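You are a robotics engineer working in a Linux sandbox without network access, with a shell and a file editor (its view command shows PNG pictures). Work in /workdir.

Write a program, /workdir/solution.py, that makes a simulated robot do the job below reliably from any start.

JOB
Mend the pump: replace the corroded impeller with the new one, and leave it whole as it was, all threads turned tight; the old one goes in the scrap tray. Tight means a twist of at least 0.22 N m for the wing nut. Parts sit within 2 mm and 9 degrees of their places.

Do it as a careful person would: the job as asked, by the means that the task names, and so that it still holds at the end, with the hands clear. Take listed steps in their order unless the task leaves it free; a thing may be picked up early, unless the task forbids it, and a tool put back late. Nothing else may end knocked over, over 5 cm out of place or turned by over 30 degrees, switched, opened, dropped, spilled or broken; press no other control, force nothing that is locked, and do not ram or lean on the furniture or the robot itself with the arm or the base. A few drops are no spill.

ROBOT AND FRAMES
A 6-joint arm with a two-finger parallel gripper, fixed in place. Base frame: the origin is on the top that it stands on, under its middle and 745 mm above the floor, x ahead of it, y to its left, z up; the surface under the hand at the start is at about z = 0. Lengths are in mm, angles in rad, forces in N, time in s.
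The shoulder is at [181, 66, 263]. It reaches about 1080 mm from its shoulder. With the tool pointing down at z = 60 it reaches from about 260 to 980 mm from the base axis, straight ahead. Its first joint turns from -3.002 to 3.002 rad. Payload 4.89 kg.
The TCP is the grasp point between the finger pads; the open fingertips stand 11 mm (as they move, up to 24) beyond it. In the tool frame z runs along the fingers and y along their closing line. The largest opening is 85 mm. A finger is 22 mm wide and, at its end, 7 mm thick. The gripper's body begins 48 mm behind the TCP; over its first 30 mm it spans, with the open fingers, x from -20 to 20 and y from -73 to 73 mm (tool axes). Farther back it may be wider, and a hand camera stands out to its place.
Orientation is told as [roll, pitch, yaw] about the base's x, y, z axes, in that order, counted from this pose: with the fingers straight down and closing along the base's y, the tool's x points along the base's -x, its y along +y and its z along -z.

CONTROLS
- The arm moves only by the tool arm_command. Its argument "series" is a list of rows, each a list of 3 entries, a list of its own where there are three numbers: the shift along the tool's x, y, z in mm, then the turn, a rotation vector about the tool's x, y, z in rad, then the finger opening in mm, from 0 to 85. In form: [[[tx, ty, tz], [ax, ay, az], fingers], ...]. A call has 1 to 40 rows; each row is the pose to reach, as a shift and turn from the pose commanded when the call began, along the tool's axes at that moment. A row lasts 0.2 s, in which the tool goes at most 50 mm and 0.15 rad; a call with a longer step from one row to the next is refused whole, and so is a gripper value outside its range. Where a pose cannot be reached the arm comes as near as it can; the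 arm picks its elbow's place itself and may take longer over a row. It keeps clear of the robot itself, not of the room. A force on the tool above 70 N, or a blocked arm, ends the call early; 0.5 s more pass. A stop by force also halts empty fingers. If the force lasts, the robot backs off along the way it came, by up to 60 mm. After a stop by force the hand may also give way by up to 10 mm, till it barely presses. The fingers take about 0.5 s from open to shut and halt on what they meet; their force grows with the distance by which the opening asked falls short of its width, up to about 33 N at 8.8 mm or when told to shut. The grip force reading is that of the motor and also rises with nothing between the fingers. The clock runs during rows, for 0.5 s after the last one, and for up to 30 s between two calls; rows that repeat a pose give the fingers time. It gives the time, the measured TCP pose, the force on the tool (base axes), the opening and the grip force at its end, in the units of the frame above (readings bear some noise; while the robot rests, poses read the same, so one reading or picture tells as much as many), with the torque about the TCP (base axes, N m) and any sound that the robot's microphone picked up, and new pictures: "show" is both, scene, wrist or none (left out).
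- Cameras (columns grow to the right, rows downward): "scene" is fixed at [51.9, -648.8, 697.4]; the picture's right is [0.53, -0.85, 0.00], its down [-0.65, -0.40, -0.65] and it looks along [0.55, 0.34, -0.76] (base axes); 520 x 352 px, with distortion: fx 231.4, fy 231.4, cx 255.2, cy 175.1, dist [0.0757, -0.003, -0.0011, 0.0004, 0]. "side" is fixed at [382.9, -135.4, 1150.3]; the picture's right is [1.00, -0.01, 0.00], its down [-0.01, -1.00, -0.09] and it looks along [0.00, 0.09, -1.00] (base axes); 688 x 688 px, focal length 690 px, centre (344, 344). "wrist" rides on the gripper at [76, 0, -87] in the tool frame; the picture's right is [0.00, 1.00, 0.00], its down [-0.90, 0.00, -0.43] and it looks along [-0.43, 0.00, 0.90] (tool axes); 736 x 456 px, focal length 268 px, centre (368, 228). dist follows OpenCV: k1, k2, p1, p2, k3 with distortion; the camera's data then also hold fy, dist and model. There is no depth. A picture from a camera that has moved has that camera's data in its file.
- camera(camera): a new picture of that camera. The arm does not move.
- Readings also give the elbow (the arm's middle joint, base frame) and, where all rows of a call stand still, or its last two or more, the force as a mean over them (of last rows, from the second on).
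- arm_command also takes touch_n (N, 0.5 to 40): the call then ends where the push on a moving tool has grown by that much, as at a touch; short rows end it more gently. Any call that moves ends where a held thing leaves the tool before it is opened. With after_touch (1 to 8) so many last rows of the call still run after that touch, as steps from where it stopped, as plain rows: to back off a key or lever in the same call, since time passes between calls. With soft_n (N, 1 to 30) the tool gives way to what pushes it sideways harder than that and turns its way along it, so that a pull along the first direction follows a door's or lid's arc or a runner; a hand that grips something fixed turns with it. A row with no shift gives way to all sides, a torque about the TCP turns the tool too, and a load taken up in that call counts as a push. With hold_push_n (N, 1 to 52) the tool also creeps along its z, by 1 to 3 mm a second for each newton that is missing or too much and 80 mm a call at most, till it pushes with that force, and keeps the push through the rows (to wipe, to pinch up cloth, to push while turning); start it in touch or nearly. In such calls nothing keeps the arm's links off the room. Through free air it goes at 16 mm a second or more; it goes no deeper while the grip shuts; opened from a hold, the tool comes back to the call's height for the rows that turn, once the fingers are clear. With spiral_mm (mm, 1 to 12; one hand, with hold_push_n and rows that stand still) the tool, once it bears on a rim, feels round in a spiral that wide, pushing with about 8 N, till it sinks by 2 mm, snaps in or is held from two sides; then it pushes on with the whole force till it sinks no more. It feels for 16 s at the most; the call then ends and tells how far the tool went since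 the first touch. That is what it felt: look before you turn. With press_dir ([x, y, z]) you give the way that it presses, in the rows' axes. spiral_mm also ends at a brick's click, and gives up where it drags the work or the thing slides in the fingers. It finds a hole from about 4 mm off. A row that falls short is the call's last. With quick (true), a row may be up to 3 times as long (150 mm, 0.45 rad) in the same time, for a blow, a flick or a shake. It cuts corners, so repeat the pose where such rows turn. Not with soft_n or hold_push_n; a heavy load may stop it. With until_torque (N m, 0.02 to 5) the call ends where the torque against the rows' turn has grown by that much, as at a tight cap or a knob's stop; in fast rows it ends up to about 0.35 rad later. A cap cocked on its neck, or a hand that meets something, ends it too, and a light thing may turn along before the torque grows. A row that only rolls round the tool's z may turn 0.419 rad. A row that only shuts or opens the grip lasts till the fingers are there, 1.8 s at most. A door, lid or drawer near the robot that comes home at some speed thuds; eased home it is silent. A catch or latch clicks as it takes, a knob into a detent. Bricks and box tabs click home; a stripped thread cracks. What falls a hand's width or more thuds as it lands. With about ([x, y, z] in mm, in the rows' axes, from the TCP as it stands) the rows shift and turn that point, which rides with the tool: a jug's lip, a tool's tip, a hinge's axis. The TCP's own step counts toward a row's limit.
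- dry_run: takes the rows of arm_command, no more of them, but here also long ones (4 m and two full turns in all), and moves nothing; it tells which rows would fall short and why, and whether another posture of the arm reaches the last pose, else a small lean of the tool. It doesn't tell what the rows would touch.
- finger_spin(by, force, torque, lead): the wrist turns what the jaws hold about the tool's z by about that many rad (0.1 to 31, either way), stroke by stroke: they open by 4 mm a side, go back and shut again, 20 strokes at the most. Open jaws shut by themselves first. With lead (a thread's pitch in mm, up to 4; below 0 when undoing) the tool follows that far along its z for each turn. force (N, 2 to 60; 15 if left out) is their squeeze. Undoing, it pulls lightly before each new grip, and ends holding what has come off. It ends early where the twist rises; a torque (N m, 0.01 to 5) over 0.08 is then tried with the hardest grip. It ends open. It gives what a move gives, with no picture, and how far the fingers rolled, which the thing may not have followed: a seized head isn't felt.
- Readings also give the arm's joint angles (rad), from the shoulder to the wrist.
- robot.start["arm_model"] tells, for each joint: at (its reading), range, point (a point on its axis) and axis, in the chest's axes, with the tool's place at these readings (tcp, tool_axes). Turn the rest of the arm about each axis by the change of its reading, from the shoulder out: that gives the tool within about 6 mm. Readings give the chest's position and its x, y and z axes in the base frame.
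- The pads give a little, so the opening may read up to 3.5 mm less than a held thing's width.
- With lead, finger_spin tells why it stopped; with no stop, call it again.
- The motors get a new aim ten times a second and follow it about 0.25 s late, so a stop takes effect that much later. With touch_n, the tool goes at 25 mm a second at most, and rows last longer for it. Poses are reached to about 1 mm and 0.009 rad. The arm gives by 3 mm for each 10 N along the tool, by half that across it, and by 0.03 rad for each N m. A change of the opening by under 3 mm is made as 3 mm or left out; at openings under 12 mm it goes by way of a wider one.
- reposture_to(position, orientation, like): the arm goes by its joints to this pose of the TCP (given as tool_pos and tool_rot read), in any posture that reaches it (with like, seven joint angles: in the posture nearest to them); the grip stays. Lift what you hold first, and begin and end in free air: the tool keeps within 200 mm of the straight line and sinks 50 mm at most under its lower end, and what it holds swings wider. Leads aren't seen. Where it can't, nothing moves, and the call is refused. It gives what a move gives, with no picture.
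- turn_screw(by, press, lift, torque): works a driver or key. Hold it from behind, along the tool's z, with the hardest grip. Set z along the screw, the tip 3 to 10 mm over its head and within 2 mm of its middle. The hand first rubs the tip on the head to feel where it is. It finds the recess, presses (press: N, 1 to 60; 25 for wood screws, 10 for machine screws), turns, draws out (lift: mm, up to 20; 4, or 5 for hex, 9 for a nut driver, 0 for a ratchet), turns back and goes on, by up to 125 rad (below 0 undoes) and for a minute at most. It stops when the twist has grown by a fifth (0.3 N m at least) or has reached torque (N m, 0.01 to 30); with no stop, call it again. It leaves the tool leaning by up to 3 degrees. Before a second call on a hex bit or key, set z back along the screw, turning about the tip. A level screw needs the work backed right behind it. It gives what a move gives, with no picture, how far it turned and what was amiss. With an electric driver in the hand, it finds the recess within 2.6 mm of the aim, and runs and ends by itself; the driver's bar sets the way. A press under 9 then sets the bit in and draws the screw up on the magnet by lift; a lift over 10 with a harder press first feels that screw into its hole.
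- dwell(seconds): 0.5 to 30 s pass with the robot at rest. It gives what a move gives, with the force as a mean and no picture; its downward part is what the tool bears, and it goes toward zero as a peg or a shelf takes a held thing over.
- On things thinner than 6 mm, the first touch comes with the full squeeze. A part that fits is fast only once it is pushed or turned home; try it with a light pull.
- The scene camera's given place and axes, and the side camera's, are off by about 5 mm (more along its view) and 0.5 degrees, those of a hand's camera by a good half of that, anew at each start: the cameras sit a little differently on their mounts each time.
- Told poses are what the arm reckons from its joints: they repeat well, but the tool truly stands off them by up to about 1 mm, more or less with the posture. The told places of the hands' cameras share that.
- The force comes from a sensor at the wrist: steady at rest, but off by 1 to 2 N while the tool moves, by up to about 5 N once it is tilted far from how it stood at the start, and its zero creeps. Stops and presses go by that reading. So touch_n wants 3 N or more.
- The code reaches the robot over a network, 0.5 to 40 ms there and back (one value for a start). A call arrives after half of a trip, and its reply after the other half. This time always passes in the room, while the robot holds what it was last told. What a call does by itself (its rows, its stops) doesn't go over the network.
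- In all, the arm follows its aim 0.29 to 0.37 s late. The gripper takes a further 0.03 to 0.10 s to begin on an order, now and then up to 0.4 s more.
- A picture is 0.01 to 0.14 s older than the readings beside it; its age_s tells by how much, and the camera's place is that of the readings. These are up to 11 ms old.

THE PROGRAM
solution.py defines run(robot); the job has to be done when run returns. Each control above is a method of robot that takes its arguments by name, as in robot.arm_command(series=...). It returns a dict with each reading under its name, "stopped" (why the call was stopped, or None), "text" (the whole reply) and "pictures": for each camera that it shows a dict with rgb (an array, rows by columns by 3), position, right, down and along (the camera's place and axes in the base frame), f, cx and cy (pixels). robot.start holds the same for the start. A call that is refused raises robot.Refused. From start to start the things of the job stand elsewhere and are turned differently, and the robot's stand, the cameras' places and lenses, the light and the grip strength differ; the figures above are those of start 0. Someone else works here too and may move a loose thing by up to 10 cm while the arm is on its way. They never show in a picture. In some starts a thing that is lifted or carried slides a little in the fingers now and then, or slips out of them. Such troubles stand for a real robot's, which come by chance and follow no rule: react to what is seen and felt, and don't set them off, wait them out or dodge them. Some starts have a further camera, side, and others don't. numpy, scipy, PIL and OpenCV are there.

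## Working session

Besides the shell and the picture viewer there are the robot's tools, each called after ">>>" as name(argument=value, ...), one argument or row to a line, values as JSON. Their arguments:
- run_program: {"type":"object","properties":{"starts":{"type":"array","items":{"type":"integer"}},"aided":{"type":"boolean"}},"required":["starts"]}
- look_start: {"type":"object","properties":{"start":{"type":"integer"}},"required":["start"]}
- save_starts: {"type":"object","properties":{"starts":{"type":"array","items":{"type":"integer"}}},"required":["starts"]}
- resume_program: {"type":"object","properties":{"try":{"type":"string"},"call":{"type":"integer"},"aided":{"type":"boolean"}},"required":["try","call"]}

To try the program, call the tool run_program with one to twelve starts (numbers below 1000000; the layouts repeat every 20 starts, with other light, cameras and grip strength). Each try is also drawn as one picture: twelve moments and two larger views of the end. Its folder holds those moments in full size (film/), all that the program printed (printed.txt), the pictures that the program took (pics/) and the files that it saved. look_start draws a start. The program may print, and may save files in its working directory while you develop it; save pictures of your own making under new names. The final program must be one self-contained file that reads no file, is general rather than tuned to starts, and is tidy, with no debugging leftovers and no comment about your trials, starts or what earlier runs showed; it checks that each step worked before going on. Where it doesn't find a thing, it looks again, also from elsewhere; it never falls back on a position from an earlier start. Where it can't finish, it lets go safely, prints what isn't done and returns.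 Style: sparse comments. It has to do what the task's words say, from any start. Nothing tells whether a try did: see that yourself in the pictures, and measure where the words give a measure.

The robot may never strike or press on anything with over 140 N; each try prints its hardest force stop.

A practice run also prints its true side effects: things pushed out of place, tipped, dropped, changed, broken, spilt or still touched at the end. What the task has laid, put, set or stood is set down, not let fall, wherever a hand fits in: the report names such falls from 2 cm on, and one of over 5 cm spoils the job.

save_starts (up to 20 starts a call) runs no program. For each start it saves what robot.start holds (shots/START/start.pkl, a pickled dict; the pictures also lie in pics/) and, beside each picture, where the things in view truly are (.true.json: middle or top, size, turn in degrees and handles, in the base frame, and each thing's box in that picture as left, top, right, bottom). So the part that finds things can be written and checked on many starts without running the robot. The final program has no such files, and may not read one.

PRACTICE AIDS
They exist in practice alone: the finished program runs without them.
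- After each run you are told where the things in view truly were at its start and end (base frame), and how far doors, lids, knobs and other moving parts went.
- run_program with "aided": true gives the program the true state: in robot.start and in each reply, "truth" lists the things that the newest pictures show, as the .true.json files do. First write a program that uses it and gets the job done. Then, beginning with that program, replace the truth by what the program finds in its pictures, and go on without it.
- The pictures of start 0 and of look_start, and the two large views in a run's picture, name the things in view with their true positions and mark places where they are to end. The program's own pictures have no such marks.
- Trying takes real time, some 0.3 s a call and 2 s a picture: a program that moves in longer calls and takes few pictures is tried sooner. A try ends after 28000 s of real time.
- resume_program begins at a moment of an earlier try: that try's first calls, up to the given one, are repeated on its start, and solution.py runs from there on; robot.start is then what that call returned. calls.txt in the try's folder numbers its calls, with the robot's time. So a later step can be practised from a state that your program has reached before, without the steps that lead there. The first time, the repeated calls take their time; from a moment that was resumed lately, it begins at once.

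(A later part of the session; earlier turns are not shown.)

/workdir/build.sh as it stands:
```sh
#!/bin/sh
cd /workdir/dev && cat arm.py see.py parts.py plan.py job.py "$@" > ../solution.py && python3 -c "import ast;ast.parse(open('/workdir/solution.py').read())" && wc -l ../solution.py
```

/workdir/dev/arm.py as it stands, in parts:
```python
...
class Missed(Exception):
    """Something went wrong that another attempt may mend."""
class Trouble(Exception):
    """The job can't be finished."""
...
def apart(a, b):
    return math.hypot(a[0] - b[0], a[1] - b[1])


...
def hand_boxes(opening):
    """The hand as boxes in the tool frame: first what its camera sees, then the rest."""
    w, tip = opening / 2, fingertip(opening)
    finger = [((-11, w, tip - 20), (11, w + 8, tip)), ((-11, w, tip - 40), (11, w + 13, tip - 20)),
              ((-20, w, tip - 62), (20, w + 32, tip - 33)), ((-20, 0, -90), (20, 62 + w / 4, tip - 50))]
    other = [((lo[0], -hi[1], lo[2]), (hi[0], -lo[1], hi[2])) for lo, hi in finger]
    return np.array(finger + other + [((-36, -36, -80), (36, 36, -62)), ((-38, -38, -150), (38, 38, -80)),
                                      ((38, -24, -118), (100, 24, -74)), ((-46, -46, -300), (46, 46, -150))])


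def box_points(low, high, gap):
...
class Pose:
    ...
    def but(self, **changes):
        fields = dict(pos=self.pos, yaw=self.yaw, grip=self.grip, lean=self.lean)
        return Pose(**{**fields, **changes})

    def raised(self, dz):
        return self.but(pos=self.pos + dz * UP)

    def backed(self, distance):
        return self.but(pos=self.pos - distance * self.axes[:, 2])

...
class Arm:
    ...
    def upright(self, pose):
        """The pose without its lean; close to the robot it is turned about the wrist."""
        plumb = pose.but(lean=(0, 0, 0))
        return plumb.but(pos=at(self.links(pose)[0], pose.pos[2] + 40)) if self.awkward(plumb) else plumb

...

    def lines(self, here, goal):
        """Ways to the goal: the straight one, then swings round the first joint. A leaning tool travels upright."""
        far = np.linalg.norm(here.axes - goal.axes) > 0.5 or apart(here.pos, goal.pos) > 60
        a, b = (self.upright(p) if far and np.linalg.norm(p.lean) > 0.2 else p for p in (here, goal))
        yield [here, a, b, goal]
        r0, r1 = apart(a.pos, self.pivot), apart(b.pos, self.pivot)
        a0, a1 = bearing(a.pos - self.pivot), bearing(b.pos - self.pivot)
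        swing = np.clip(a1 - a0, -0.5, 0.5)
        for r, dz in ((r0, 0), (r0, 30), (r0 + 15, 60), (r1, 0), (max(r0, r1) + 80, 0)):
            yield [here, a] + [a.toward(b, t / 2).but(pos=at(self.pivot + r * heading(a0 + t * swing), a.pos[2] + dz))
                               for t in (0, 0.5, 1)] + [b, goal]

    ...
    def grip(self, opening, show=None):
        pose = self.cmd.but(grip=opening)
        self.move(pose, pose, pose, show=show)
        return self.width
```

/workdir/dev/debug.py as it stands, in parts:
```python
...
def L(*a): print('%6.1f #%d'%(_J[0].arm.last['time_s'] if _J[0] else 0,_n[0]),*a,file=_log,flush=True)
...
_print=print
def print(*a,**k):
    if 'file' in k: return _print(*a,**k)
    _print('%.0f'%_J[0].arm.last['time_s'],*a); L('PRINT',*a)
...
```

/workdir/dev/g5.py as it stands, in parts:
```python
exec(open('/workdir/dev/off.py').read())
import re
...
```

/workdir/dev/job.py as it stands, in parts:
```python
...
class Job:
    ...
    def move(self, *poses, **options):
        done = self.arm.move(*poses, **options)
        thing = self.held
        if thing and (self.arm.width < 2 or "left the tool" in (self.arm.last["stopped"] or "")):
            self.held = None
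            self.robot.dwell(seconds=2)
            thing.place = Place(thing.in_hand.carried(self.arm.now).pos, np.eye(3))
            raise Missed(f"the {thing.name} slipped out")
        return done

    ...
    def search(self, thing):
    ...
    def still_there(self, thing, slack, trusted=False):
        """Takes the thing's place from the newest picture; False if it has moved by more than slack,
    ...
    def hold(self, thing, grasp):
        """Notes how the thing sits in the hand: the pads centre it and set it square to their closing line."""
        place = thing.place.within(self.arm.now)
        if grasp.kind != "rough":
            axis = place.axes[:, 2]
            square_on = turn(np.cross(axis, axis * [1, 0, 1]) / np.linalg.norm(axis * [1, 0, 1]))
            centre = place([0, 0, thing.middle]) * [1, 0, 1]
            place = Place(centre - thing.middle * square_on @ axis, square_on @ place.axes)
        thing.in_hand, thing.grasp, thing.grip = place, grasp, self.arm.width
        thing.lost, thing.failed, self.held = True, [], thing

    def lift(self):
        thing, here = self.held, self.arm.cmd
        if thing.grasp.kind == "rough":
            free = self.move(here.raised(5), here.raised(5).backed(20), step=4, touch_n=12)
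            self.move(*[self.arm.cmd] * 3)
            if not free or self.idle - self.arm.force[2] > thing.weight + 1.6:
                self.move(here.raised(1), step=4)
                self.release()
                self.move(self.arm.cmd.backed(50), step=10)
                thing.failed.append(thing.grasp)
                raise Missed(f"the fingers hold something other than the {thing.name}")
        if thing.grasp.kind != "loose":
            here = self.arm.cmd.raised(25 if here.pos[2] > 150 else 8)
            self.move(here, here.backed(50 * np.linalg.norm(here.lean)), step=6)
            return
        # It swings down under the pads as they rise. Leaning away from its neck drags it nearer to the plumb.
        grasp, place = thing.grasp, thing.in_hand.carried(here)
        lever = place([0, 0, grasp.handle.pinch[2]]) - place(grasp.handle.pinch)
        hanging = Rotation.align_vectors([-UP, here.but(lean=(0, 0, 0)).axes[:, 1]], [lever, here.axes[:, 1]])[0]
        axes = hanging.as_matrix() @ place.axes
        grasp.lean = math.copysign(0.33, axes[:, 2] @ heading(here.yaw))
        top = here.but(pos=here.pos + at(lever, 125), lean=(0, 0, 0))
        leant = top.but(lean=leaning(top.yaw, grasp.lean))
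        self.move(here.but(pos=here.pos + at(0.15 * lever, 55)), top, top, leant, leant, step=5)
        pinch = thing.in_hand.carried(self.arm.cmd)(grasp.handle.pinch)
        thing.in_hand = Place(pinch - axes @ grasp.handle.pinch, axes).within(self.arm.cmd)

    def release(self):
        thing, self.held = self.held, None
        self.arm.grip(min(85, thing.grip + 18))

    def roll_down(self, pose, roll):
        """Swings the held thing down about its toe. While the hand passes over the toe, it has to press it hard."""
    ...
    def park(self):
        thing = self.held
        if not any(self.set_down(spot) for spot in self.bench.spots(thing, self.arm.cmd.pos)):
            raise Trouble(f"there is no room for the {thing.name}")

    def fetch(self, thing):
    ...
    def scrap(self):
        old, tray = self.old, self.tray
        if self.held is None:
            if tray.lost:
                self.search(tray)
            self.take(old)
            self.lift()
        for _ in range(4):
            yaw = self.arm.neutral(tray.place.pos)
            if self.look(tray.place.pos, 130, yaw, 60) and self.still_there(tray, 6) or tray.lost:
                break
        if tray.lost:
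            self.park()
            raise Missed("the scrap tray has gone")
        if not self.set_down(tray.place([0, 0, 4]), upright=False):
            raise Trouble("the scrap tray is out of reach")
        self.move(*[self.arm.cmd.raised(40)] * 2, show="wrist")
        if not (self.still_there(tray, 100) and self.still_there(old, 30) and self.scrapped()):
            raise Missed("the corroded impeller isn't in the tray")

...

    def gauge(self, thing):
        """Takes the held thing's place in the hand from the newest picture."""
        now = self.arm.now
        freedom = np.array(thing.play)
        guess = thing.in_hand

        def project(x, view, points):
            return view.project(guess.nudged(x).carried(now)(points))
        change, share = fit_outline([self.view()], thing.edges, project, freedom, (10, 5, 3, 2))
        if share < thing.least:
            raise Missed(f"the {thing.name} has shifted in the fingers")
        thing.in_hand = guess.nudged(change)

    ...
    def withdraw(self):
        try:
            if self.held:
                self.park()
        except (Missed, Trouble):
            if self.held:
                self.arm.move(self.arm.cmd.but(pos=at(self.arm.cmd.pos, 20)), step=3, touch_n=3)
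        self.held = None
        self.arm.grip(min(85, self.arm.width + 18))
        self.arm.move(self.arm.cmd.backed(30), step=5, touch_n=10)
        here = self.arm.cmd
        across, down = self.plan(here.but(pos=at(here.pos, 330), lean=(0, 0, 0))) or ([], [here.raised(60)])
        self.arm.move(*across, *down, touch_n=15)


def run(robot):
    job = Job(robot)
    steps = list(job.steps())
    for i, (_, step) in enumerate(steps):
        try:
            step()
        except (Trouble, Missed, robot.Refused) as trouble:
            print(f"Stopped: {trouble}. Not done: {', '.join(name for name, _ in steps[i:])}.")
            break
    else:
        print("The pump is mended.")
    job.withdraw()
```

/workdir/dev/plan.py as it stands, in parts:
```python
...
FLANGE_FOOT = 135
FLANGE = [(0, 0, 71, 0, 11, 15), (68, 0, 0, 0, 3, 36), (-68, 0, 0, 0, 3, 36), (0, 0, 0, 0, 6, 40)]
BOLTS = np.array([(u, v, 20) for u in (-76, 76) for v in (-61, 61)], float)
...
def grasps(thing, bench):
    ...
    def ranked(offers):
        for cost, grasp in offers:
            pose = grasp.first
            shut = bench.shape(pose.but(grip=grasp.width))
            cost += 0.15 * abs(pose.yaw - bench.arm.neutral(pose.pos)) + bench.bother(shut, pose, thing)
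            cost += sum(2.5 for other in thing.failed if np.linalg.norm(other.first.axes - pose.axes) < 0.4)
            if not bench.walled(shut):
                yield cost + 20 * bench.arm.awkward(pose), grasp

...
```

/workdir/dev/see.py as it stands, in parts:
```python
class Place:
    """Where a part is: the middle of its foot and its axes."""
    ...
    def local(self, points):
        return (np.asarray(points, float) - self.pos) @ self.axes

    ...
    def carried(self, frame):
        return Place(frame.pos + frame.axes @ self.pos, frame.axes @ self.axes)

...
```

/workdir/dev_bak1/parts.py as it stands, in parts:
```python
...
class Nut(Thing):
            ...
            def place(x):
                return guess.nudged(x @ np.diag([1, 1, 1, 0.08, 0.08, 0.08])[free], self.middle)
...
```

```bash
cd /workdir && cat dev/debug.py dev/loop.py dev/conf.py dev/sab.py; ls; ls tries 2>/dev/null | tail -20
```

```text
# ---- dev logging (not part of the final program)
import json, sys, time, traceback, pickle
from PIL import Image
_log=open('log.txt','w'); _k=[0]; _J=[None]; _n=[0]
def L(*a): print('%6.1f #%d'%(_J[0].arm.last['time_s'] if _J[0] else 0,_n[0]),*a,file=_log,flush=True)
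def _who(skip=('move','grip','settle','follow','go','view','persist','<lambda>','call','<listcomp>','<genexpr>','w','_who','_follow','_persist','_close_on','look','reaches','plan')):
    return '/'.join([f.name for f in traceback.extract_stack() if f.name not in skip][-2:])
def P(p): return None if p is None else '%s y%.1f t%.0f'%(np.round(p.pos,1).tolist(),math.degrees(p.yaw),math.degrees(p.tilt))
class Spy:
    def __init__(s,r): s.r=r; s.start=r.start; s.Refused=r.Refused
    def __getattr__(s,name):
        def call(**k):
            _n[0]+=1
            try: rep=getattr(s.r,name)(**k)
            except s.r.Refused as e: L('REFUSED',name,str(e)[:200]); raise
            if name=='dry_run':
                if 'would fall short' in rep: L('   dry',_who(),rep['would fall short'][:90])
                return rep
            tag=''
            if 'wrist' in (rep.get('pictures') or {}):
                p=rep['pictures']['wrist']; tag='d%03d_%s'%(_k[0],_who().split('/')[-1]); _k[0]+=1
                Image.fromarray(p['rgb']).save(tag+'.png',compress_level=1)
                d={a:(v.tolist() if hasattr(v,'tolist') else v) for a,v in p.items() if a!='rgb'}
                d.update(tool_pos=rep['tool_pos'],tool_rot=rep['tool_rot'],width=rep['width'],truth=json.dumps(rep.get('truth',[])))
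                json.dump(d,open(tag+'.json','w'))
            L(_who(),len(k.get('series',[])),{a:v for a,v in k.items() if a not in('series','show')} or '',rep['tool_pos'],np.round(rep['tool_rot'],2).tolist(),'w',rep['width'],'F',rep.get('mean force',rep['ft_force']),'Tz',rep['torque'][2],(rep['stopped'] or '')[:70],rep.get('heard',''),'SHORT' if any(a.startswith('out of reach') for a in rep) else '',tag)
            return rep
        return call
def _truth(thing,place):
    nm={'cover':'pump cover','scrap tray':'scrap tray inside'}.get(thing.name,'wing nut' if 'nut' in thing.name else thing.name)
    T=[o for o in _J[0].arm.last.get('truth',[]) if o['name']==nm]
    if not T or place is None: return ''
    o=min(T,key=lambda o:apart(o.get('centre',o.get('top')),place.pos)); q=np.array(o.get('centre',o.get('top')),float)
    if nm=='pump cover' and o['tilt']<20: q=q+rz(math.radians(o['yaw']))@[0,15,0]
    return 'TRUE %s y%s t%s'%(q.round(1).tolist(),o['yaw'],o.get('tilt'))
def _wrap(cls,name,fmt):
    f=getattr(cls,name)
    def w(*a,**k):
        t=time.process_time(); r=f(*a,**k); L('  >',name,fmt(a,r),'%.1fs'%(time.process_time()-t)); return r
    setattr(cls,name,w)
_fo=fit_outline
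def fit_outline(*a,**k):
    r=_fo(*a,**k); L('  > outline',np.round(r[0],3).tolist(),'share %.2f'%r[1]); return r
_wrap(Part,'match',lambda a,r:'%s %.2f'%(P(r[0]),r[1]))
for _c,_m in ((Part,'examine'),(Cover,'examine'),(Nut,'refit'),(Round,'refit'),(Tray,'refit')):
    _wrap(_c,_m,lambda a,r:'%s %s %s'%(a[0].name,P(r),_truth(a[0],r or (a[2] if isinstance(a[2],Place) else Place(a[2],np.eye(3))))))
_wrap(Bench,'candidates',lambda a,r:'%s %s'%(a[1].name,np.round(r).tolist()))
_wrap(Bench,'spots',lambda a,r:'%s %s'%(a[1].name,np.round(r)[:3].tolist()))
_wrap(Job,'hold',lambda a,r:'%s in hand %s'%(a[1].name,a[1].in_hand.pos.round(1)))
_wrap(Job,'gauge',lambda a,r:'%s in hand %s'%(a[1].name,a[1].in_hand.pos.round(1)))
_wrap(Job,'find_stroke',lambda a,r:'%.2f %.2f %.2f lean %s'%(a[1].least,a[1].low,a[1].high,a[1].lean.round(3)))
_co=Job.close_on
def _close_on(s,thing,g):
    L('  > grasp',thing.name,g.kind.upper(),'low' if g.low else '','w',g.width,'yaw %.2f lean %s'%(g.pose.yaw,g.pose.lean.round(2))); return _co(s,thing,g)
Job.close_on=_close_on
_lc=Job.look_closely; _ex=[0]
def _look_closely(s,point,thing,n):
    vs=_lc(s,point,thing,n)
    if len(vs)>1:
        b=s.bench; _ex[0]+=1
        pickle.dump(dict(name=thing.name,point=point,tags=['d%03d'%i for i in range(_k[0]-len(vs),_k[0])],t=s.arm.last['time_s'],
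            things=[(t.name,None if t.lost else (t.place.pos,t.place.axes)) for t in s.things]),open('ex%03d.pkl'%_ex[0],'wb'))
    return vs
Job.look_closely=_look_closely
_sv=Job.survey
def _survey(s):
    _sv(s); pickle.dump(dict(tint=s.tint,mount=s.mount,c=s.bench.pump.pos,yaw=s.bench.pump.yaw),open('cal.pkl','wb'))
    b=s.bench; Image.fromarray((np.dstack([b.clutter,b.bare&(b.top(b.points)==0),b.table])*200).astype(np.uint8)).save('chart.png')
    L('  > pump',P(b.pump),_truth(s.cover,s.cover.place))
Job.survey=_survey
_in=Job.__init__
def _init(s,r): _in(s,r); _J[0]=s
Job.__init__=_init
_print=print
def print(*a,**k):
    if 'file' in k: return _print(*a,**k)
    _print('%.0f'%_J[0].arm.last['time_s'],*a); L('PRINT',*a)
_run=run
def run(robot):
    try: _run(Spy(robot))
    except Exception: L(traceback.format_exc()); _print(traceback.format_exc()[-700:])


# ---- dev harness: drops one kind of thing again and again (not part of the final program)
import random
_rng=random.Random()
def _drop(s,way):
    t=s.held; rows=s.arm.rows(way[0]+way[1],35); k=_rng.randrange(0,len(rows))
    if HIGH and _rng.random()<HIGH:
        ks=[i for i,p in enumerate(rows) if p.pos[2]>200 and apart(p.pos,s.bench.pump.pos)>40]
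        k=_rng.choice(ks) if ks else k
    op=t.grip+(30 if _rng.random()<.5 else 12)
    part=rows[:k]+[p.but(grip=op) for p in rows[k:k+3]]
    L('SABOTAGE',t.name,'at',part[-1].pos.round(),k,len(rows))
    s.arm.move(*part,step=50); s.arm.grip(op); s.arm.move(s.arm.cmd.raised(50)); s.arm.grip(0)
    try: s.move(s.arm.cmd)
    except Missed: pass
def _aimed(s,t):
    b=s.bench
    for _ in range(200):
        c=_rng.choice([b.pump.pos]*3+[x.place.pos for x in (s.tray,s.new) if not x.lost and x is not t])
        p=at(c+_rng.uniform(20,150 if c is b.pump.pos else 90)*heading(_rng.uniform(0,7)),0); y=s.arm.neutral(p)+_rng.uniform(-2,2)
        pose=Pose(at(p,t.hold+25),y,0,leaning(y,_rng.uniform(-.8,.6)))
        pose=pose.raised(max(0,b.rise(b.shape(pose,t),14,t,False)+22)); way=s.plan(pose)
        if way: break
    else: return False
    s.follow(way); op=t.grip+25; L('SABOTAGE',t.name,'at',pose.pos.round(),0,0)
    s.arm.grip(op); s.arm.move(s.arm.cmd.raised(50)); s.arm.grip(0)
    try: s.move(s.arm.cmd)
    except Missed: pass
    return True
def _loop(robot):
    s=Job(robot); s.persist(s.survey)
    kind=_rng.choice(KINDS); L('PRINT kind',kind)
    if kind in('cover','old'):
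        for n,st in zip(s.nuts,s.studs): s.persist(s.take_off,n,st)
        s.persist(s.lift_cover); t=s.cover if kind=='cover' else s.old
        seat=s.bench.pump([0,0,236 if kind=='cover' else 220])
    elif kind=='nut':
        i=_rng.randrange(2); t=s.nuts[i]; s.persist(s.take_off,t,s.studs[i]); seat=at(s.studs[i].foot,222)
    else:
        t=s.new; seat=s.bench.pump([0,0,270])
    s.persist(s.fetch,t); n=0
    while s.arm.last['time_s']<UNTIL:
        home=s.arm.cmd; spot=_rng.choice(s.bench.spots(t,seat)[:4])
        y=s.arm.neutral(seat)
        if kind=='cover': y+=wrap(s.bench.pump.yaw-t.in_hand.carried(Pose(seat,y,0)).yaw)
        else: y+=_rng.uniform(-1,1)
        try:
            if not s.go(Pose(seat,y,0)): L('no way to seat')
            way=s.plan(Pose(at(spot,t.hold+20),s.arm.neutral(spot)+_rng.uniform(-1,1),0))
            if way is None: continue
            if _rng.random()<AIM:
                if not _aimed(s,t): continue
                way=None
            elif _rng.random()<.4:
                s.follow(way); way=s.plan(Pose(seat,y,0))
                if way is None: continue
            if way: _drop(s,way)
        except Missed as m: L('PRINT real',m)
        t0=s.arm.last['time_s']; n+=1
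        def again():
            if kind=='nut' and s.held is None:
                s.search(t) if t.lost else 0
                if s.studs[i].bears(t): L('PRINT back on stud'); s.unscrew(t,s.studs[i]); s.lift(); return
                t.lost=True if False else t.lost
            s.fetch(t)
        try: s.persist(s.fetch,t)
        except (Trouble,Missed) as e: L('PRINT FAIL',n,e); print('FAIL',kind,n,e); break
        L('PRINT RECOVERED',n,'in %.0f'%(s.arm.last['time_s']-t0))
    print('END',kind,n)
    s.withdraw()
_run=_loop
KINDS=['new','old'];HIGH=.5;AIM=.4;UNTIL=900


# ---- dev harness: lets go of things mid-carry (not part of the final program)
import random
_rng=random.Random(); _cnt=collections.Counter(); _step=[None]
SAB=dict(p=0.55,most=2)
_ps=Job.persist
def _persist(s,step,*a):
    _step[0]=(step.__name__,getattr(a[0],'name','') if a else ''); return _ps(s,step,*a)
Job.persist=_persist
_fw=Job.follow
def _follow(s,way,show=None):
    t=s.held
    if t is not None and not t.grasp.handle and _cnt[_step[0]]<SAB['most'] and _rng.random()<SAB['p']:
        _cnt[_step[0]]+=1
        rows=s.arm.rows(way[0]+way[1],35); k=_rng.randrange(0,len(rows))
        op=t.grip+(30 if _rng.random()<.5 else 12)
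        part=rows[:k]+[p.but(grip=op) for p in rows[k:k+3]]
        L('SABOTAGE',t.name,_step[0],'at',part[-1].pos.round(),k,len(rows))
        s.arm.move(*part,step=50); s.arm.grip(op); s.arm.move(s.arm.cmd.raised(50)); s.arm.grip(0)
        s.move(s.arm.cmd)
        return
    return _fw(s,way,show)
Job.follow=_follow
build.sh
dev
dev_bak1
dev_bak2
dev_bak3
dev_bak4
g33.py
lg.sh
mont.py
pics
runs
shots
sm.py
solution.py
start0
v
```

```bash
cd /workdir && cat lg.sh; ls runs | tail -14; cat runs/035_start2/printed.txt | head -40; grep -n "SABOTAGE\|RECOVERED\|FAIL" runs/035_start2/log.txt
```

```text
#!/bin/sh
# lg.sh RUN t0 t1 [all]
if [ -n "$4" ]; then awk -v a=$2 -v b=$3 '$1>=a && $1<=b' runs/$1/log.txt | grep -v " dry " | cut -c1-${W:-200}
else awk -v a=$2 -v b=$3 '$1>=a && $1<=b' runs/$1/log.txt | grep -E " > |PRINT|SABOT|stopped|SHORT|REFUSED" | grep -v -E "> outline" | cut -c1-${W:-190}; fi
034_start9
035_start0
035_start10
035_start11
035_start13
035_start14
035_start15
035_start17
035_start18
035_start19
035_start2
035_start4
035_start8
x015_start16
962 Trying again: the corroded impeller wasn't where it had been seen
1013 Trying again: the corroded impeller wasn't where it had been seen
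1058 Trying again: the corroded impeller wasn't where it had been seen
1100 Trying again: the corroded impeller wasn't where it had been seen
1147 Trying again: the corroded impeller wasn't where it had been seen
1196 Trying again: the corroded impeller wasn't where it had been seen
1320 END old 8
117: 335.9 #95 SABOTAGE corroded impeller at [ 672. -317.   75.] 0 0
151: 393.5 #119 PRINT RECOVERED 1 in 52
154: 398.3 #122 SABOTAGE corroded impeller at [ 504. -366.  167.] 5 18
189: 458.0 #147 PRINT RECOVERED 2 in 52
193: 466.0 #152 SABOTAGE corroded impeller at [ 362. -345.  220.] 9 15
229: 531.9 #178 PRINT RECOVERED 3 in 58
232: 538.8 #181 SABOTAGE corroded impeller at [ 570. -393.   56.] 18 21
267: 601.3 #206 PRINT RECOVERED 4 in 53
270: 605.3 #209 SABOTAGE corroded impeller at [ 466. -369.  205.] 3 16
334: 759.7 #260 PRINT RECOVERED 5 in 148
337: 766.2 #263 SABOTAGE corroded impeller at [ 505. -410.  133.] 6 15
372: 830.2 #288 PRINT RECOVERED 6 in 57
376: 839.0 #293 SABOTAGE corroded impeller at [ 423. -415.  231.] 0 0
410: 898.3 #317 PRINT RECOVERED 7 in 54
414: 906.1 #322 SABOTAGE corroded impeller at [ 258. -288.  189.] 0 0
614:1319.8 #479 PRINT RECOVERED 8 in 408
```

```bash
cd /workdir && grep "> pump" runs/035_start2/log.txt; W=220 ./lg.sh 035_start2 940 1260 all | grep -E "take|grasp|examine" | cut -c1-200
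```

```text
  35.2 #22   > pump [362.2, -345.3, 0.0] y-44.7 t0 TRUE [361.6, -345.4, 176.0] y-45.0 t0
 942.2 #339   > examine corroded impeller [254.0, -277.9, 0.0] y0.9 t0 TRUE [254.0, -278.0, 13.0] y49.0 t0 6.7s
 942.2 #341 fetch/take 29  [254.0, -277.8, 100.2] [0.0, 0.01, -0.38] w 46.4 F [-0.97, 0.63, 0.16] Tz -0.02    d094_take
 956.4 #342 fetch/take 10 {'touch_n': 5} [254.4, -278.3, 66.9] [0.0, 0.0, -0.37] w 46.4 F [-1.2, 0.2, 0.7] Tz -0.02 stopped in row 10: the force on the tool changed by as much as was ask   d095_take
 959.1 #343 fetch/take 3  [254.4, -278.3, 67.1] [0.0, 0.0, -0.38] w 46.4 F [-1.01, 0.36, 1.07] Tz -0.02    
 960.5 #344 fetch/take 1  [254.4, -277.9, 106.8] [0.0, 0.01, -0.38] w 46.4 F [-0.9, 0.4, -0.6] Tz -0.05    
 993.8 #356   > examine corroded impeller [253.8, -278.1, 0.0] y3.2 t0 TRUE [254.0, -278.0, 13.0] y49.0 t0 6.4s
 993.8 #358 fetch/take 32  [253.5, -278.1, 101.1] [-0.0, -0.0, 0.05] w 46.4 F [-0.9, 0.45, 0.41] Tz -0.02    d102_take
1008.2 #359 fetch/take 10 {'touch_n': 5} [254.4, -278.3, 65.9] [-0.0, -0.01, 0.05] w 46.4 F [-1.6, 0.6, 0.3] Tz -0.01 stopped in row 10: the force on the tool changed by as much as was ask   d103_take
1011.0 #360 fetch/take 3  [254.5, -278.4, 66.1] [-0.0, -0.01, 0.05] w 46.4 F [-1.82, 1.08, 1.13] Tz -0.02    
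1012.4 #361 fetch/take 1  [254.4, -277.8, 105.6] [-0.0, -0.0, 0.05] w 46.4 F [-1.2, 0.2, -0.1] Tz -0.05    
1041.0 #375   > examine corroded impeller [254.2, -278.0, 0.0] y4.9 t0 TRUE [254.0, -278.0, 13.0] y49.0 t0 7.3s
1041.0 #377 fetch/take 13  [254.0, -277.6, 100.2] [0.0, 0.0, -0.7] w 46.4 F [-0.91, 0.29, 0.03] Tz -0.01    d110_take
1052.5 #378 fetch/take 10 {'touch_n': 5} [254.1, -278.2, 66.3] [0.0, -0.0, -0.7] w 46.4 F [-1.1, 0.9, 0.7] Tz -0.02 stopped in row 10: the force on the tool changed by as much as was ask   d111_take
1055.2 #379 fetch/take 3  [254.2, -278.2, 66.4] [0.0, 0.0, -0.7] w 46.4 F [-0.88, 0.76, 0.83] Tz -0.03    
1056.7 #380 fetch/take 1  [254.3, -278.0, 106.6] [0.0, -0.0, -0.7] w 46.4 F [-0.6, 0.3, 0.1] Tz -0.03    
1085.7 #392   > examine corroded impeller [254.4, -278.1, 0.0] y3.5 t0 TRUE [254.0, -278.0, 13.0] y49.0 t0 5.8s
1085.7 #394 fetch/take 11  [254.6, -278.1, 100.4] [0.0, 0.0, -0.33] w 46.4 F [-1.3, 0.3, -0.2] Tz -0.02    d118_take
1095.4 #395 fetch/take 10 {'touch_n': 5} [254.7, -278.5, 66.6] [0.0, -0.0, -0.33] w 46.4 F [-2.1, 0.9, 2.0] Tz 0.02 stopped in row 10: the force on the tool changed by as much as was ask   d119_take
1098.1 #396 fetch/take 3  [254.7, -278.4, 66.7] [0.0, 0.0, -0.33] w 46.4 F [-1.19, -0.03, 0.34] Tz -0.03    
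1099.6 #397 fetch/take 1  [254.6, -278.0, 106.7] [0.0, 0.0, -0.33] w 46.4 F [-1.2, 0.2, -0.4] Tz -0.05    
1132.0 #410   > examine corroded impeller [254.2, -278.1, 0.0] y3.2 t0 TRUE [254.0, -278.0, 13.0] y49.0 t0 5.7s
1132.0 #413 fetch/take 13  [254.4, -278.6, 100.8] [0.0, 0.0, 0.05] w 46.4 F [-1.26, 0.38, 0.24] Tz -0.01    d126_take
1141.8 #414 fetch/take 10 {'touch_n': 5} [255.0, -279.0, 66.5] [-0.0, 0.0, 0.05] w 46.4 F [-2.8, 2.1, 4.3] Tz 0.05 stopped in row 10: the force on the tool changed by as much as was ask   d127_take
1144.6 #415 fetch/take 3  [255.0, -278.9, 66.6] [-0.0, 0.0, 0.05] w 46.4 F [-1.66, 0.74, 1.62] Tz -0.01    
1146.0 #416 fetch/take 1  [254.8, -278.7, 106.6] [-0.0, 0.0, 0.05] w 46.4 F [-1.1, 0.7, 0.1] Tz -0.04    
1179.5 #429   > examine corroded impeller [254.2, -278.2, 0.0] y2.9 t0 TRUE [254.0, -278.0, 13.0] y49.0 t0 5.6s
1179.5 #432 fetch/take 21  [254.2, -277.7, 100.5] [0.0, 0.0, -0.73] w 46.4 F [-0.8, 0.4, 0.1] Tz -0.01    d134_take
1191.0 #433 fetch/take 11 {'touch_n': 5} [254.7, -278.5, 66.4] [0.0, -0.0, -0.73] w 46.4 F [-1.7, 1.8, 3.5] Tz 0.04 stopped in row 11: the force on the tool changed by as much as was ask   d135_take
1193.9 #434 fetch/take 3  [254.7, -278.4, 66.5] [0.0, -0.0, -0.73] w 46.4 F [-1.01, 0.65, 1.19] Tz -0.02    
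1195.4 #435 fetch/take 1  [254.6, -278.1, 105.8] [0.0, -0.0, -0.73] w 46.4 F [-1.2, 0.1, -0.2] Tz -0.04    
1230.8 #447   > examine corroded impeller [253.9, -277.8, 0.0] y4.7 t0 TRUE [254.0, -278.0, 13.0] y49.0 t0 6.7s
1230.8 #450 fetch/take 25  [233.2, -283.1, 100.5] [0.0, -0.26, 0.26] w 37.2 F [-0.79, 0.53, 0.19] Tz -0.04    d142_take
1244.2 #451 fetch/take 10 {'touch_n': 5} [242.6, -280.4, 61.7] [0.0, -0.26, 0.26] w 37.2 F [-0.3, 0.3, 1.2] Tz -0.01    d143_take
1247.0 #452 fetch/take 7 {'touch_n': 5} [249.1, -278.9, 37.2] [0.0, -0.26, 0.26] w 37.2 F [-0.5, 0.0, 0.5] Tz 0.0    d144_take
1249.1 #452   > grasp corroded impeller FIRM  w 24 yaw 0.26 lean [ 0.07 -0.25  0.  ]
1249.1 #453 take/close_on 2  [249.0, -278.9, 37.3] [0.0, -0.26, 0.26] w 37.2 F [-1.0, 0.2, 0.9] Tz -0.01    
1250.3 #454 take/close_on 3  [249.1, -278.9, 37.3] [-0.0, -0.26, 0.26] w 23.6 F [-0.64, 0.34, 1.12] Tz -0.02    
```

```bash
cd /workdir && cp -r dev dev_bak5 && cat > /tmp/e1.py <<'EOF'
import sys; sys.path.insert(0,'/workdir/dev'); from ed import ed
ed('arm.py',
'''    return np.array(finger + other + [((-36, -36, -80), (36, 36, -62)), ((-38, -38, -150), (38, 38, -80)),
                                      ((38, -24, -118), (100, 24, -74)), ((-46, -46, -300), (46, 46, -150))])
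''','''    return np.array(finger + other + [((-36, -36, -80), (36, 36, -62)), ((-38, -38, -150), (38, 38, -80)),
                                      ((-48, -24, -150), (0, 24, -80)), ((-24, -48, -150), (24, 48, -80)),
                                      ((38, -24, -118), (100, 24, -74)), ((-46, -46, -300), (46, 46, -150))])
''',
('''    def lines(self, here, goal):''','''        r0, r1 = apart(a.pos'''),
'''    def lines(self, here, goal):
        """Ways to the goal: straight ones, then swings round the first joint. The tool travels upright if it can."""
        far = np.linalg.norm(here.axes - goal.axes) > 0.5 or apart(here.pos, goal.pos) > 60
        a, b = (self.upright(p) if far and np.linalg.norm(p.lean) > 0.2 else p for p in (here, goal))
        yield [here, a, b, goal]
        halfway = (here.pos + goal.pos) / 2
        if a is not here:
            yield [here, here.but(pos=halfway), b, goal]
        if b is not goal:
            yield [here, a, goal.but(pos=halfway), goal]
''')
ed('plan.py',
'FLANGE = [(0, 0, 71, 0, 11, 15),','FLANGE = [(0, 0, 79, 8, 3, 15),',
'''            cost += sum(2.5 for other in thing.failed if np.linalg.norm(other.first.axes - pose.axes) < 0.4)
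''','''            for other in thing.failed:
                change = other.first.axes - pose.axes
                cost += 2 * (np.linalg.norm(change) < 0.4) + 1.5 * (np.linalg.norm(change[:, 2]) < 0.15)
''')
ed('job.py',
'''            thing.place = Place(thing.in_hand.carried(self.arm.now).pos, np.eye(3))
''','''            thing.place = Place(thing.in_hand.carried(self.arm.now).pos, np.eye(3))
            thing.failed = [] if thing.grasp.kind == "plain" else thing.failed + [thing.grasp]
''',
'''        thing.lost, thing.failed, self.held = True, [], thing
''','''        thing.lost, self.held = True, thing

    def put_back(self, reason):
        thing = self.held
        pose, failed = thing.grasp.pose, thing.failed + [thing.grasp]
        self.move(pose.raised(8).but(grip=0), pose.raised(1).but(grip=0), step=4, touch_n=8)
        self.release()
        self.move(self.arm.cmd.backed(50), step=10)
        thing.failed = failed
        raise Missed(reason)
''',
('''                self.move(here.raised(1), step=4)
''','''        # It swings down under'''),
'''                self.put_back(f"the fingers hold something other than the {thing.name}")
        if thing.grasp.kind != "loose":
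            above = here.raised(25 if here.pos[2] > 150 else 8).backed(20 * (thing.grasp.kind == "rough"))
            self.move(above, here.raised(8).backed(60) if np.linalg.norm(here.lean) > 0.1 else above, step=6)
            return
''',
'''        thing, self.held = self.held, None
        self.arm.grip(min(85, thing.grip + 18))
''','''        thing, self.held = self.held, None
        thing.failed = []
        self.arm.grip(min(85, thing.grip + 18))
''',
'''            raise Trouble(f"there is no room for the {thing.name}")
''','''            if thing.grasp.kind in ("firm", "rough") and apart(thing.grasp.pose.pos, self.arm.cmd.pos) < 70:
                self.put_back(f"the {thing.name} can't be carried in this grip")
            raise Trouble(f"there is no room for the {thing.name}")
''',
('''        if not (self.still_there(tray, 100) and''','''    def gauge(self, thing):'''),
'''        for thing, slack in ((tray, 100), (old, 30)):
            if thing.guessed or not self.still_there(thing, slack):
                self.search(thing)
        if (np.abs(tray.place.local(old.centre)) > [26, 36, 30]).any():
            raise Missed("the corroded impeller isn't in the tray")

''',
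'''        except (Trouble, Missed, robot.Refused) as trouble:
            print(f"Stopped: {trouble}. Not done''','''        except Exception as trouble:
            print(f"Stopped: {trouble}. Not done''')
EOF
python3 /tmp/e1.py && grep -n "FINGER_BOXES\|hand_boxes" dev/*.py | grep -v "^dev/t" ; cat dev/see.py
```

```text
dev/arm.py:63:FINGER_BOXES = 9
dev/arm.py:66:def hand_boxes(opening):
dev/arm.py:84:    return np.vstack([box_points(low, high, 11 if high[2] > -30 else 19) for low, high in hand_boxes(opening)])
dev/see.py:134:            for box in hand_boxes(hand.grip)[:FINGER_BOXES]:


class Place:
    """Where a part is: the middle of its foot and its axes."""

    def __init__(self, pos, axes):
        self.pos, self.axes = np.array(pos, float), axes

    @property
    def yaw(self):
        return math.atan2(self.axes[1, 0] - self.axes[0, 1], self.axes[0, 0] + self.axes[1, 1])

    @property
    def tilt(self):
        return math.acos(min(1.0, self.axes[2, 2]))

    def __call__(self, points):
        return self.pos + np.asarray(points, float) @ self.axes.T

    def local(self, points):
        return (np.asarray(points, float) - self.pos) @ self.axes

    def within(self, frame):
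        return Place((self.pos - frame.pos) @ frame.axes, frame.axes.T @ self.axes)

    def carried(self, frame):
        return Place(frame.pos + frame.axes @ self.pos, frame.axes @ self.axes)

    def nudged(self, change, pivot=0.0):
        axes = turn(change[3:]) @ self.axes
        return Place(self.pos + change[:3] + pivot * (self.axes[:, 2] - axes[:, 2]), axes)


def circle(radius, z, n=36, centre=(0, 0), span=(0, 2 * PI)):
    t = span[0] + (np.arange(n) + 0.5) * (span[1] - span[0]) / n
    return np.stack([centre[0] + radius * np.cos(t), centre[1] + radius * np.sin(t), np.full(n, float(z))], 1)


def arc(radius, z, n, centre=(0, 0), span=(0, 2 * PI)):
    half = (span[1] - span[0]) / n / 2
    return circle(radius, z, n + 1, centre, (span[0] - half, span[1] + half))


def square(side, z, margin=1.2):
    edge = np.linspace([side / 2, margin - side / 2, z], [side / 2, side / 2 - margin, z], 6)
    return [edge @ rz(k * PI / 2).T for k in range(4)]


def ramp(x, zero, one):
    return np.clip((x - zero) / (one - zero), 0, 1)


def chroma(rgb):
    logs = np.log(cv2.GaussianBlur(rgb.astype(np.float32), (0, 0), 0.6) + 8)
    return logs[..., 0] - logs[..., 1], logs[..., 2] - logs[..., 1]


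class Camera:
    """The geometry of a picture; mount corrects the camera's told place and axes."""

    def __init__(self, picture, mount=np.zeros(6)):
        self.picture, self.mount = picture, mount
        self.told = Rotation.from_matrix([picture[k] for k in ("right", "down", "along")]).as_matrix()

    def camera(self, mount=None):
        mount = self.mount if mount is None else mount
        return self.picture["position"] + mount[:3] @ self.told, turn(mount[3:]) @ self.told

    @property
    def origin(self):
        return self.camera()[0]

    def project(self, points, mount=None):
        origin, axes = self.camera(mount)
        p = self.picture
        q = (np.asarray(points, float) - origin) @ axes.T
        depth = np.maximum(q[..., 2], 1e-3)
        x, y = np.clip(q[..., 0] / depth, -30, 30), np.clip(q[..., 1] / depth, -30, 30)
        if p.get("dist") is not None:
            k1, k2, p1, p2, k3 = p["dist"]
            r2 = np.minimum(x * x + y * y, 3)
            radial = 1 + r2 * (k1 + r2 * (k2 + r2 * k3))
            x, y = (x * radial + 2 * p1 * x * y + p2 * (r2 + 2 * x * x),
                    y * radial + p1 * (r2 + 2 * y * y) + 2 * p2 * x * y)
        return np.stack([p["cx"] + p["f"] * x - 0.5, p["cy"] + (p.get("fy") or p["f"]) * y - 0.5], -1)

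    def rays(self, uv):
        p = self.picture
        flat = (uv + 0.5 - [p["cx"], p["cy"]]) / p["f"]
        return np.concatenate([flat, np.ones_like(flat[..., :1])], -1) @ self.camera()[1]

    def coarse(self, test):
        """The picture of a test that is made on every fourth ray."""
        rows, columns = self.picture["rgb"].shape[:2]
        rays = self.rays(np.stack(np.meshgrid(np.arange(1.5, columns, 4), np.arange(1.5, rows, 4)), -1))
        return cv2.resize(test(rays / np.linalg.norm(rays, axis=-1)[..., None]).astype(np.float32), (columns, rows))

    def onto(self, point, z):
        """The point at height z that lies on the same line of sight."""
        origin = self.origin
        return origin + (point - origin) * (z - origin[2]) / (point[2] - origin[2])

    def read(self, image, points):
        return sample(image, self.project(points))


def common_colours(a, b):
    counts = ndimage.gaussian_filter(np.histogram2d(a, b, 101, [[-0.505, 0.505]] * 2)[0], 1.5)
    return [colour[:2] for _, colour in peaks(counts, lattice(np.zeros(3), 0.5, 0.01), -0.5, 0.13, 2)]


def wood_tint(picture, pump=None):
    """The table's colour: the commonest round the pump, or else the warmer of table and floor."""
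    a, b = chroma(picture["rgb"])
    if pump is None:
        return max(common_colours(a.ravel(), b.ravel()), key=lambda colour: colour[0] - colour[1])
    uv = Camera(picture).project(np.vstack([circle(r, 0, 2 * r, pump) for r in range(110, 240, 4)]))
    uv = uv[sample(np.ones(a.shape), uv) > 0.99]
    return common_colours(sample(a, uv), sample(b, uv))[0]


class View(Camera):
    """A picture with maps of its materials, told apart by how their colours differ from the table's."""

    def __init__(self, picture, tint, mount=np.zeros(6), hand=None, body=None):
        super().__init__(picture, mount)
        rgb = picture["rgb"].astype(np.float32)
        a, b = chroma(rgb)
        a, b = a - np.float32(tint[0]), b - np.float32(tint[1])
        self.light = rgb[..., 1]
        self.warmth = rgb[..., 0] * math.exp(-tint[0]) - rgb[..., 2] * math.exp(-tint[1])
        self.clear = np.ones(a.shape, np.float32)
        if hand is not None:
            for box in hand_boxes(hand.grip)[:FINGER_BOXES]:
                corners = hand.pos + box_points(*box, 1000) @ hand.axes.T
                hull = cv2.convexHull(self.project(corners).astype(np.float32))
                cv2.fillConvexPoly(self.clear, np.round(hull).astype(np.int32), 0)
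            self.clear = cv2.erode(self.clear, np.ones((9, 9), np.uint8))
        if body is not None:
            body = body - self.origin
            grazing = np.sqrt(((body ** 2).sum(1) - 62 ** 2).clip(0))
            self.clear *= self.coarse(lambda rays: (rays @ body.T < grazing).all(-1))
        self.wood = ramp(np.hypot(a, b), 0.13, 0.07) * self.clear
        self.tan = ramp(np.hypot(a - 0.07, b + 0.21), 0.14, 0.08) * self.clear
        self.blue = ramp(b - a, 0.45, 0.7) * ramp(b, 0.15, 0.25) * self.clear
        self.brass = ramp(-b, 0.27, 0.4) * ramp(a, 0.36, 0.26) * self.clear
        self.red = ramp(a, 0.3, 0.45) * ramp(b, -0.2, -0.08) * self.clear
        self.green = ramp(-a, 0.17, 0.25) * ramp(-a - b, 0.1, 0.18) * ramp(b, -0.2, -0.1) * self.clear
        grey = ramp(b - a, 0, 0.28) * ramp(b - a, 0.6, 0.4) * ramp(np.abs(a + b), 0.25, 0.15) * self.clear
        self.steel = cv2.morphologyEx(grey, cv2.MORPH_OPEN, np.ones((3, 3), np.uint8))


def sample(image, uv):
    values = ndimage.map_coordinates(image, [uv[..., 1].ravel(), uv[..., 0].ravel()], order=1)
    return values.reshape(uv.shape[:-1])


def lattice(centre, half, cell):
    t = np.arange(-round(half / cell), round(half / cell) + 1) * cell
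    x, y = np.meshgrid(t, t, indexing="ij")
    return np.stack([x, y, 0 * x], -1) + centre


def disc(radius, cell, inner=-1.0):
    r = np.linalg.norm(lattice(np.zeros(3), radius, cell), axis=-1)
    kernel = ((r <= radius) & (r > inner)).astype(np.float32)
    return kernel / kernel.sum()


def spread(image, kernel):
    return cv2.filter2D(image.astype(np.float32), -1, kernel, borderType=cv2.BORDER_CONSTANT)


def peaks(score, points, least, gap, most=6):
    score, found = score.copy(), []
    while len(found) < most and score.max() > least:
        i = np.unravel_index(score.argmax(), score.shape)
        found.append((float(score[i]), points[i]))
        score[np.linalg.norm(points - points[i], axis=-1) < gap] = -1
    return found


def find_pump(views):
    """Likely places of the pump's axis: a blue column on a tan board with bare table round it."""
    points = lattice(np.zeros(3), 900, 10)
    column = np.vstack([circle(25, z, 4) for z in (70, 105, 140, 170)])
    total = np.zeros(points.shape[:2])
    for view in views:
        def share(image, shape, where):
            return view.read(image, where[..., None, :] + shape).mean(-1)
        blue = view.read(cv2.blur(view.blue, (5, 5)), points + 140 * UP) > 0.3
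        near = points[blue]
        total[blue] += (share(view.blue, column, near) ** 2 * (0.05 + share(view.tan, circle(68, 16, 24), near))
                        * (0.05 + share(view.wood, circle(150, 0, 24), near)))
    return [point for _, point in peaks(total, points, 0.01, 120, 3)]


def find_ring(views, centre, half):
    """The cover's brass ring at the height of centre: (score, place of its middle)."""
    points, scores = lattice(centre, half, 1.0), []
    for view in views:
        warm = view.read(np.maximum(view.warmth, 0) / (view.light + 20), points).clip(0, 0.4) / 0.4
        rim = spread(view.read(view.blue, points), disc(20, 1, 17))
        core = spread(view.read(view.brass + view.tan, points), disc(9, 1))
        scores.append(spread(warm, disc(15, 1, 12)) * rim * (1 - core))
    return (peaks(np.mean(scores, 0), points, 0, 50, 1) or [(0, centre)])[0]


class Outline:
    """Edges of a part. Seen from above, the named picture is higher to the left of each edge."""

    def __init__(self, *runs):
        self.points = np.vstack([(run[1:] + run[:-1]) / 2 for _, run in runs])
        self.ahead = np.vstack([run[1:] for _, run in runs])
        self.images = np.concatenate([[name] * (len(run) - 1) for name, run in runs])

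    def snap(self, view, project, reach):
        uv = project(self.points)
        along = project(self.ahead) - uv
        normal = np.stack([-along[:, 1], along[:, 0]], 1) / np.linalg.norm(along, axis=1)[:, None]
        steps = np.arange(-reach - 2, reach + 2.1, 0.5)
        lines = uv[:, None] + normal[:, None] * steps[:, None]
        values = np.zeros(lines.shape[:2])
        for name in set(self.images):
            gain = 1 if name in ("light", "warmth") else 60
            values[self.images == name] = gain * sample(getattr(view, name), lines[self.images == name])
        drop = -ndimage.gaussian_filter1d(values, 1.5, axis=1, order=1, mode="nearest")
        best = 4 + (drop * np.exp(-0.5 * (steps / (1.3 * reach)) ** 2))[:, 4:-4].argmax(1)
        before, top, after = (drop[np.arange(len(uv)), best + k] for k in (-1, 0, 1))
        bend = np.maximum(2 * top - before - after, 1e-6)
        offset = steps[best] + 0.25 * np.clip((after - before) / bend, -1, 1)
        shown = sample(view.clear, lines).min(1) > 0.5
        return uv + normal * offset[:, None], normal, shown & (top > 1.2) & (top >= np.maximum(before, after)), shown


def fit_outline(views, outline, project, freedom, reaches=(6, 3, 2)):
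    """Parameters that lay the outline on its edges, and the share of what shows that lies on one."""
    freedom = np.array(freedom, float)
    x = np.zeros(len(freedom))
    for reach in reaches:
        snaps = [outline.snap(view, lambda p: project(x * freedom, view, p), reach) for view in views]

        def misses(y):
            return np.concatenate([((project(y * freedom, view, outline.points) - uv) * normal).sum(1)[good]
                                   for view, (uv, normal, good, _) in zip(views, snaps)])
        x = optimize.least_squares(lambda y: np.r_[np.arcsinh(misses(y) / 0.3), y], x, x_scale=1.0).x
    shown = np.concatenate([snap[3] for snap in snaps])
    return x * freedom, float((np.abs(misses(x)) < 1.1).sum() / max(shown.sum(), 0.4 * len(shown)))


def fit_place(views, outline, guess, freedom, reaches):
    change, share = fit_outline(views, outline, lambda x, view, p: view.project(guess.nudged(x)(p)), freedom, reaches)
    return guess.nudged(change), share


RING = Outline(("warmth", arc(14.8, 0, 48)))


def calibrate(views, centre):
    """The hand camera's error of mounting and the pump's axis, from the ring seen from many sides."""
    def project(x, view, points):
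        return view.project(centre + [x[6], x[7], 0] + points * (1 + x[8]), x[:6])
    x, share = fit_outline(views, RING, project, [4, 4, 4, 0.006, 0.006, 0.006, 10, 10, 0.02], (12, 8, 4, 2))
    return x[:6], centre + [x[6], x[7], 0], share
```

```bash
cd /workdir && cat > /tmp/e2.py <<'EOF'
import sys; sys.path.insert(0,'/workdir/dev'); from ed import ed
ed('debug.py',
'''    _print('%.0f'%_J[0].arm.last['time_s'],*a); L('PRINT',*a)
''','''    _print('%.0f'%_J[0].arm.last['time_s'],*a); L('PRINT',*a)
    e=sys.exc_info()[1]
    if e is not None and not isinstance(e,(Missed,Trouble)): L(traceback.format_exc()); _print(traceback.format_exc()[-700:])
''')
ed('job.py',
'''        except (Missed, Trouble):
            if self.held:
''','''        except Exception:
            if self.held:
''')
EOF
python3 /tmp/e2.py && ./build.sh debug.py
```

```text
2051 ../solution.py
```

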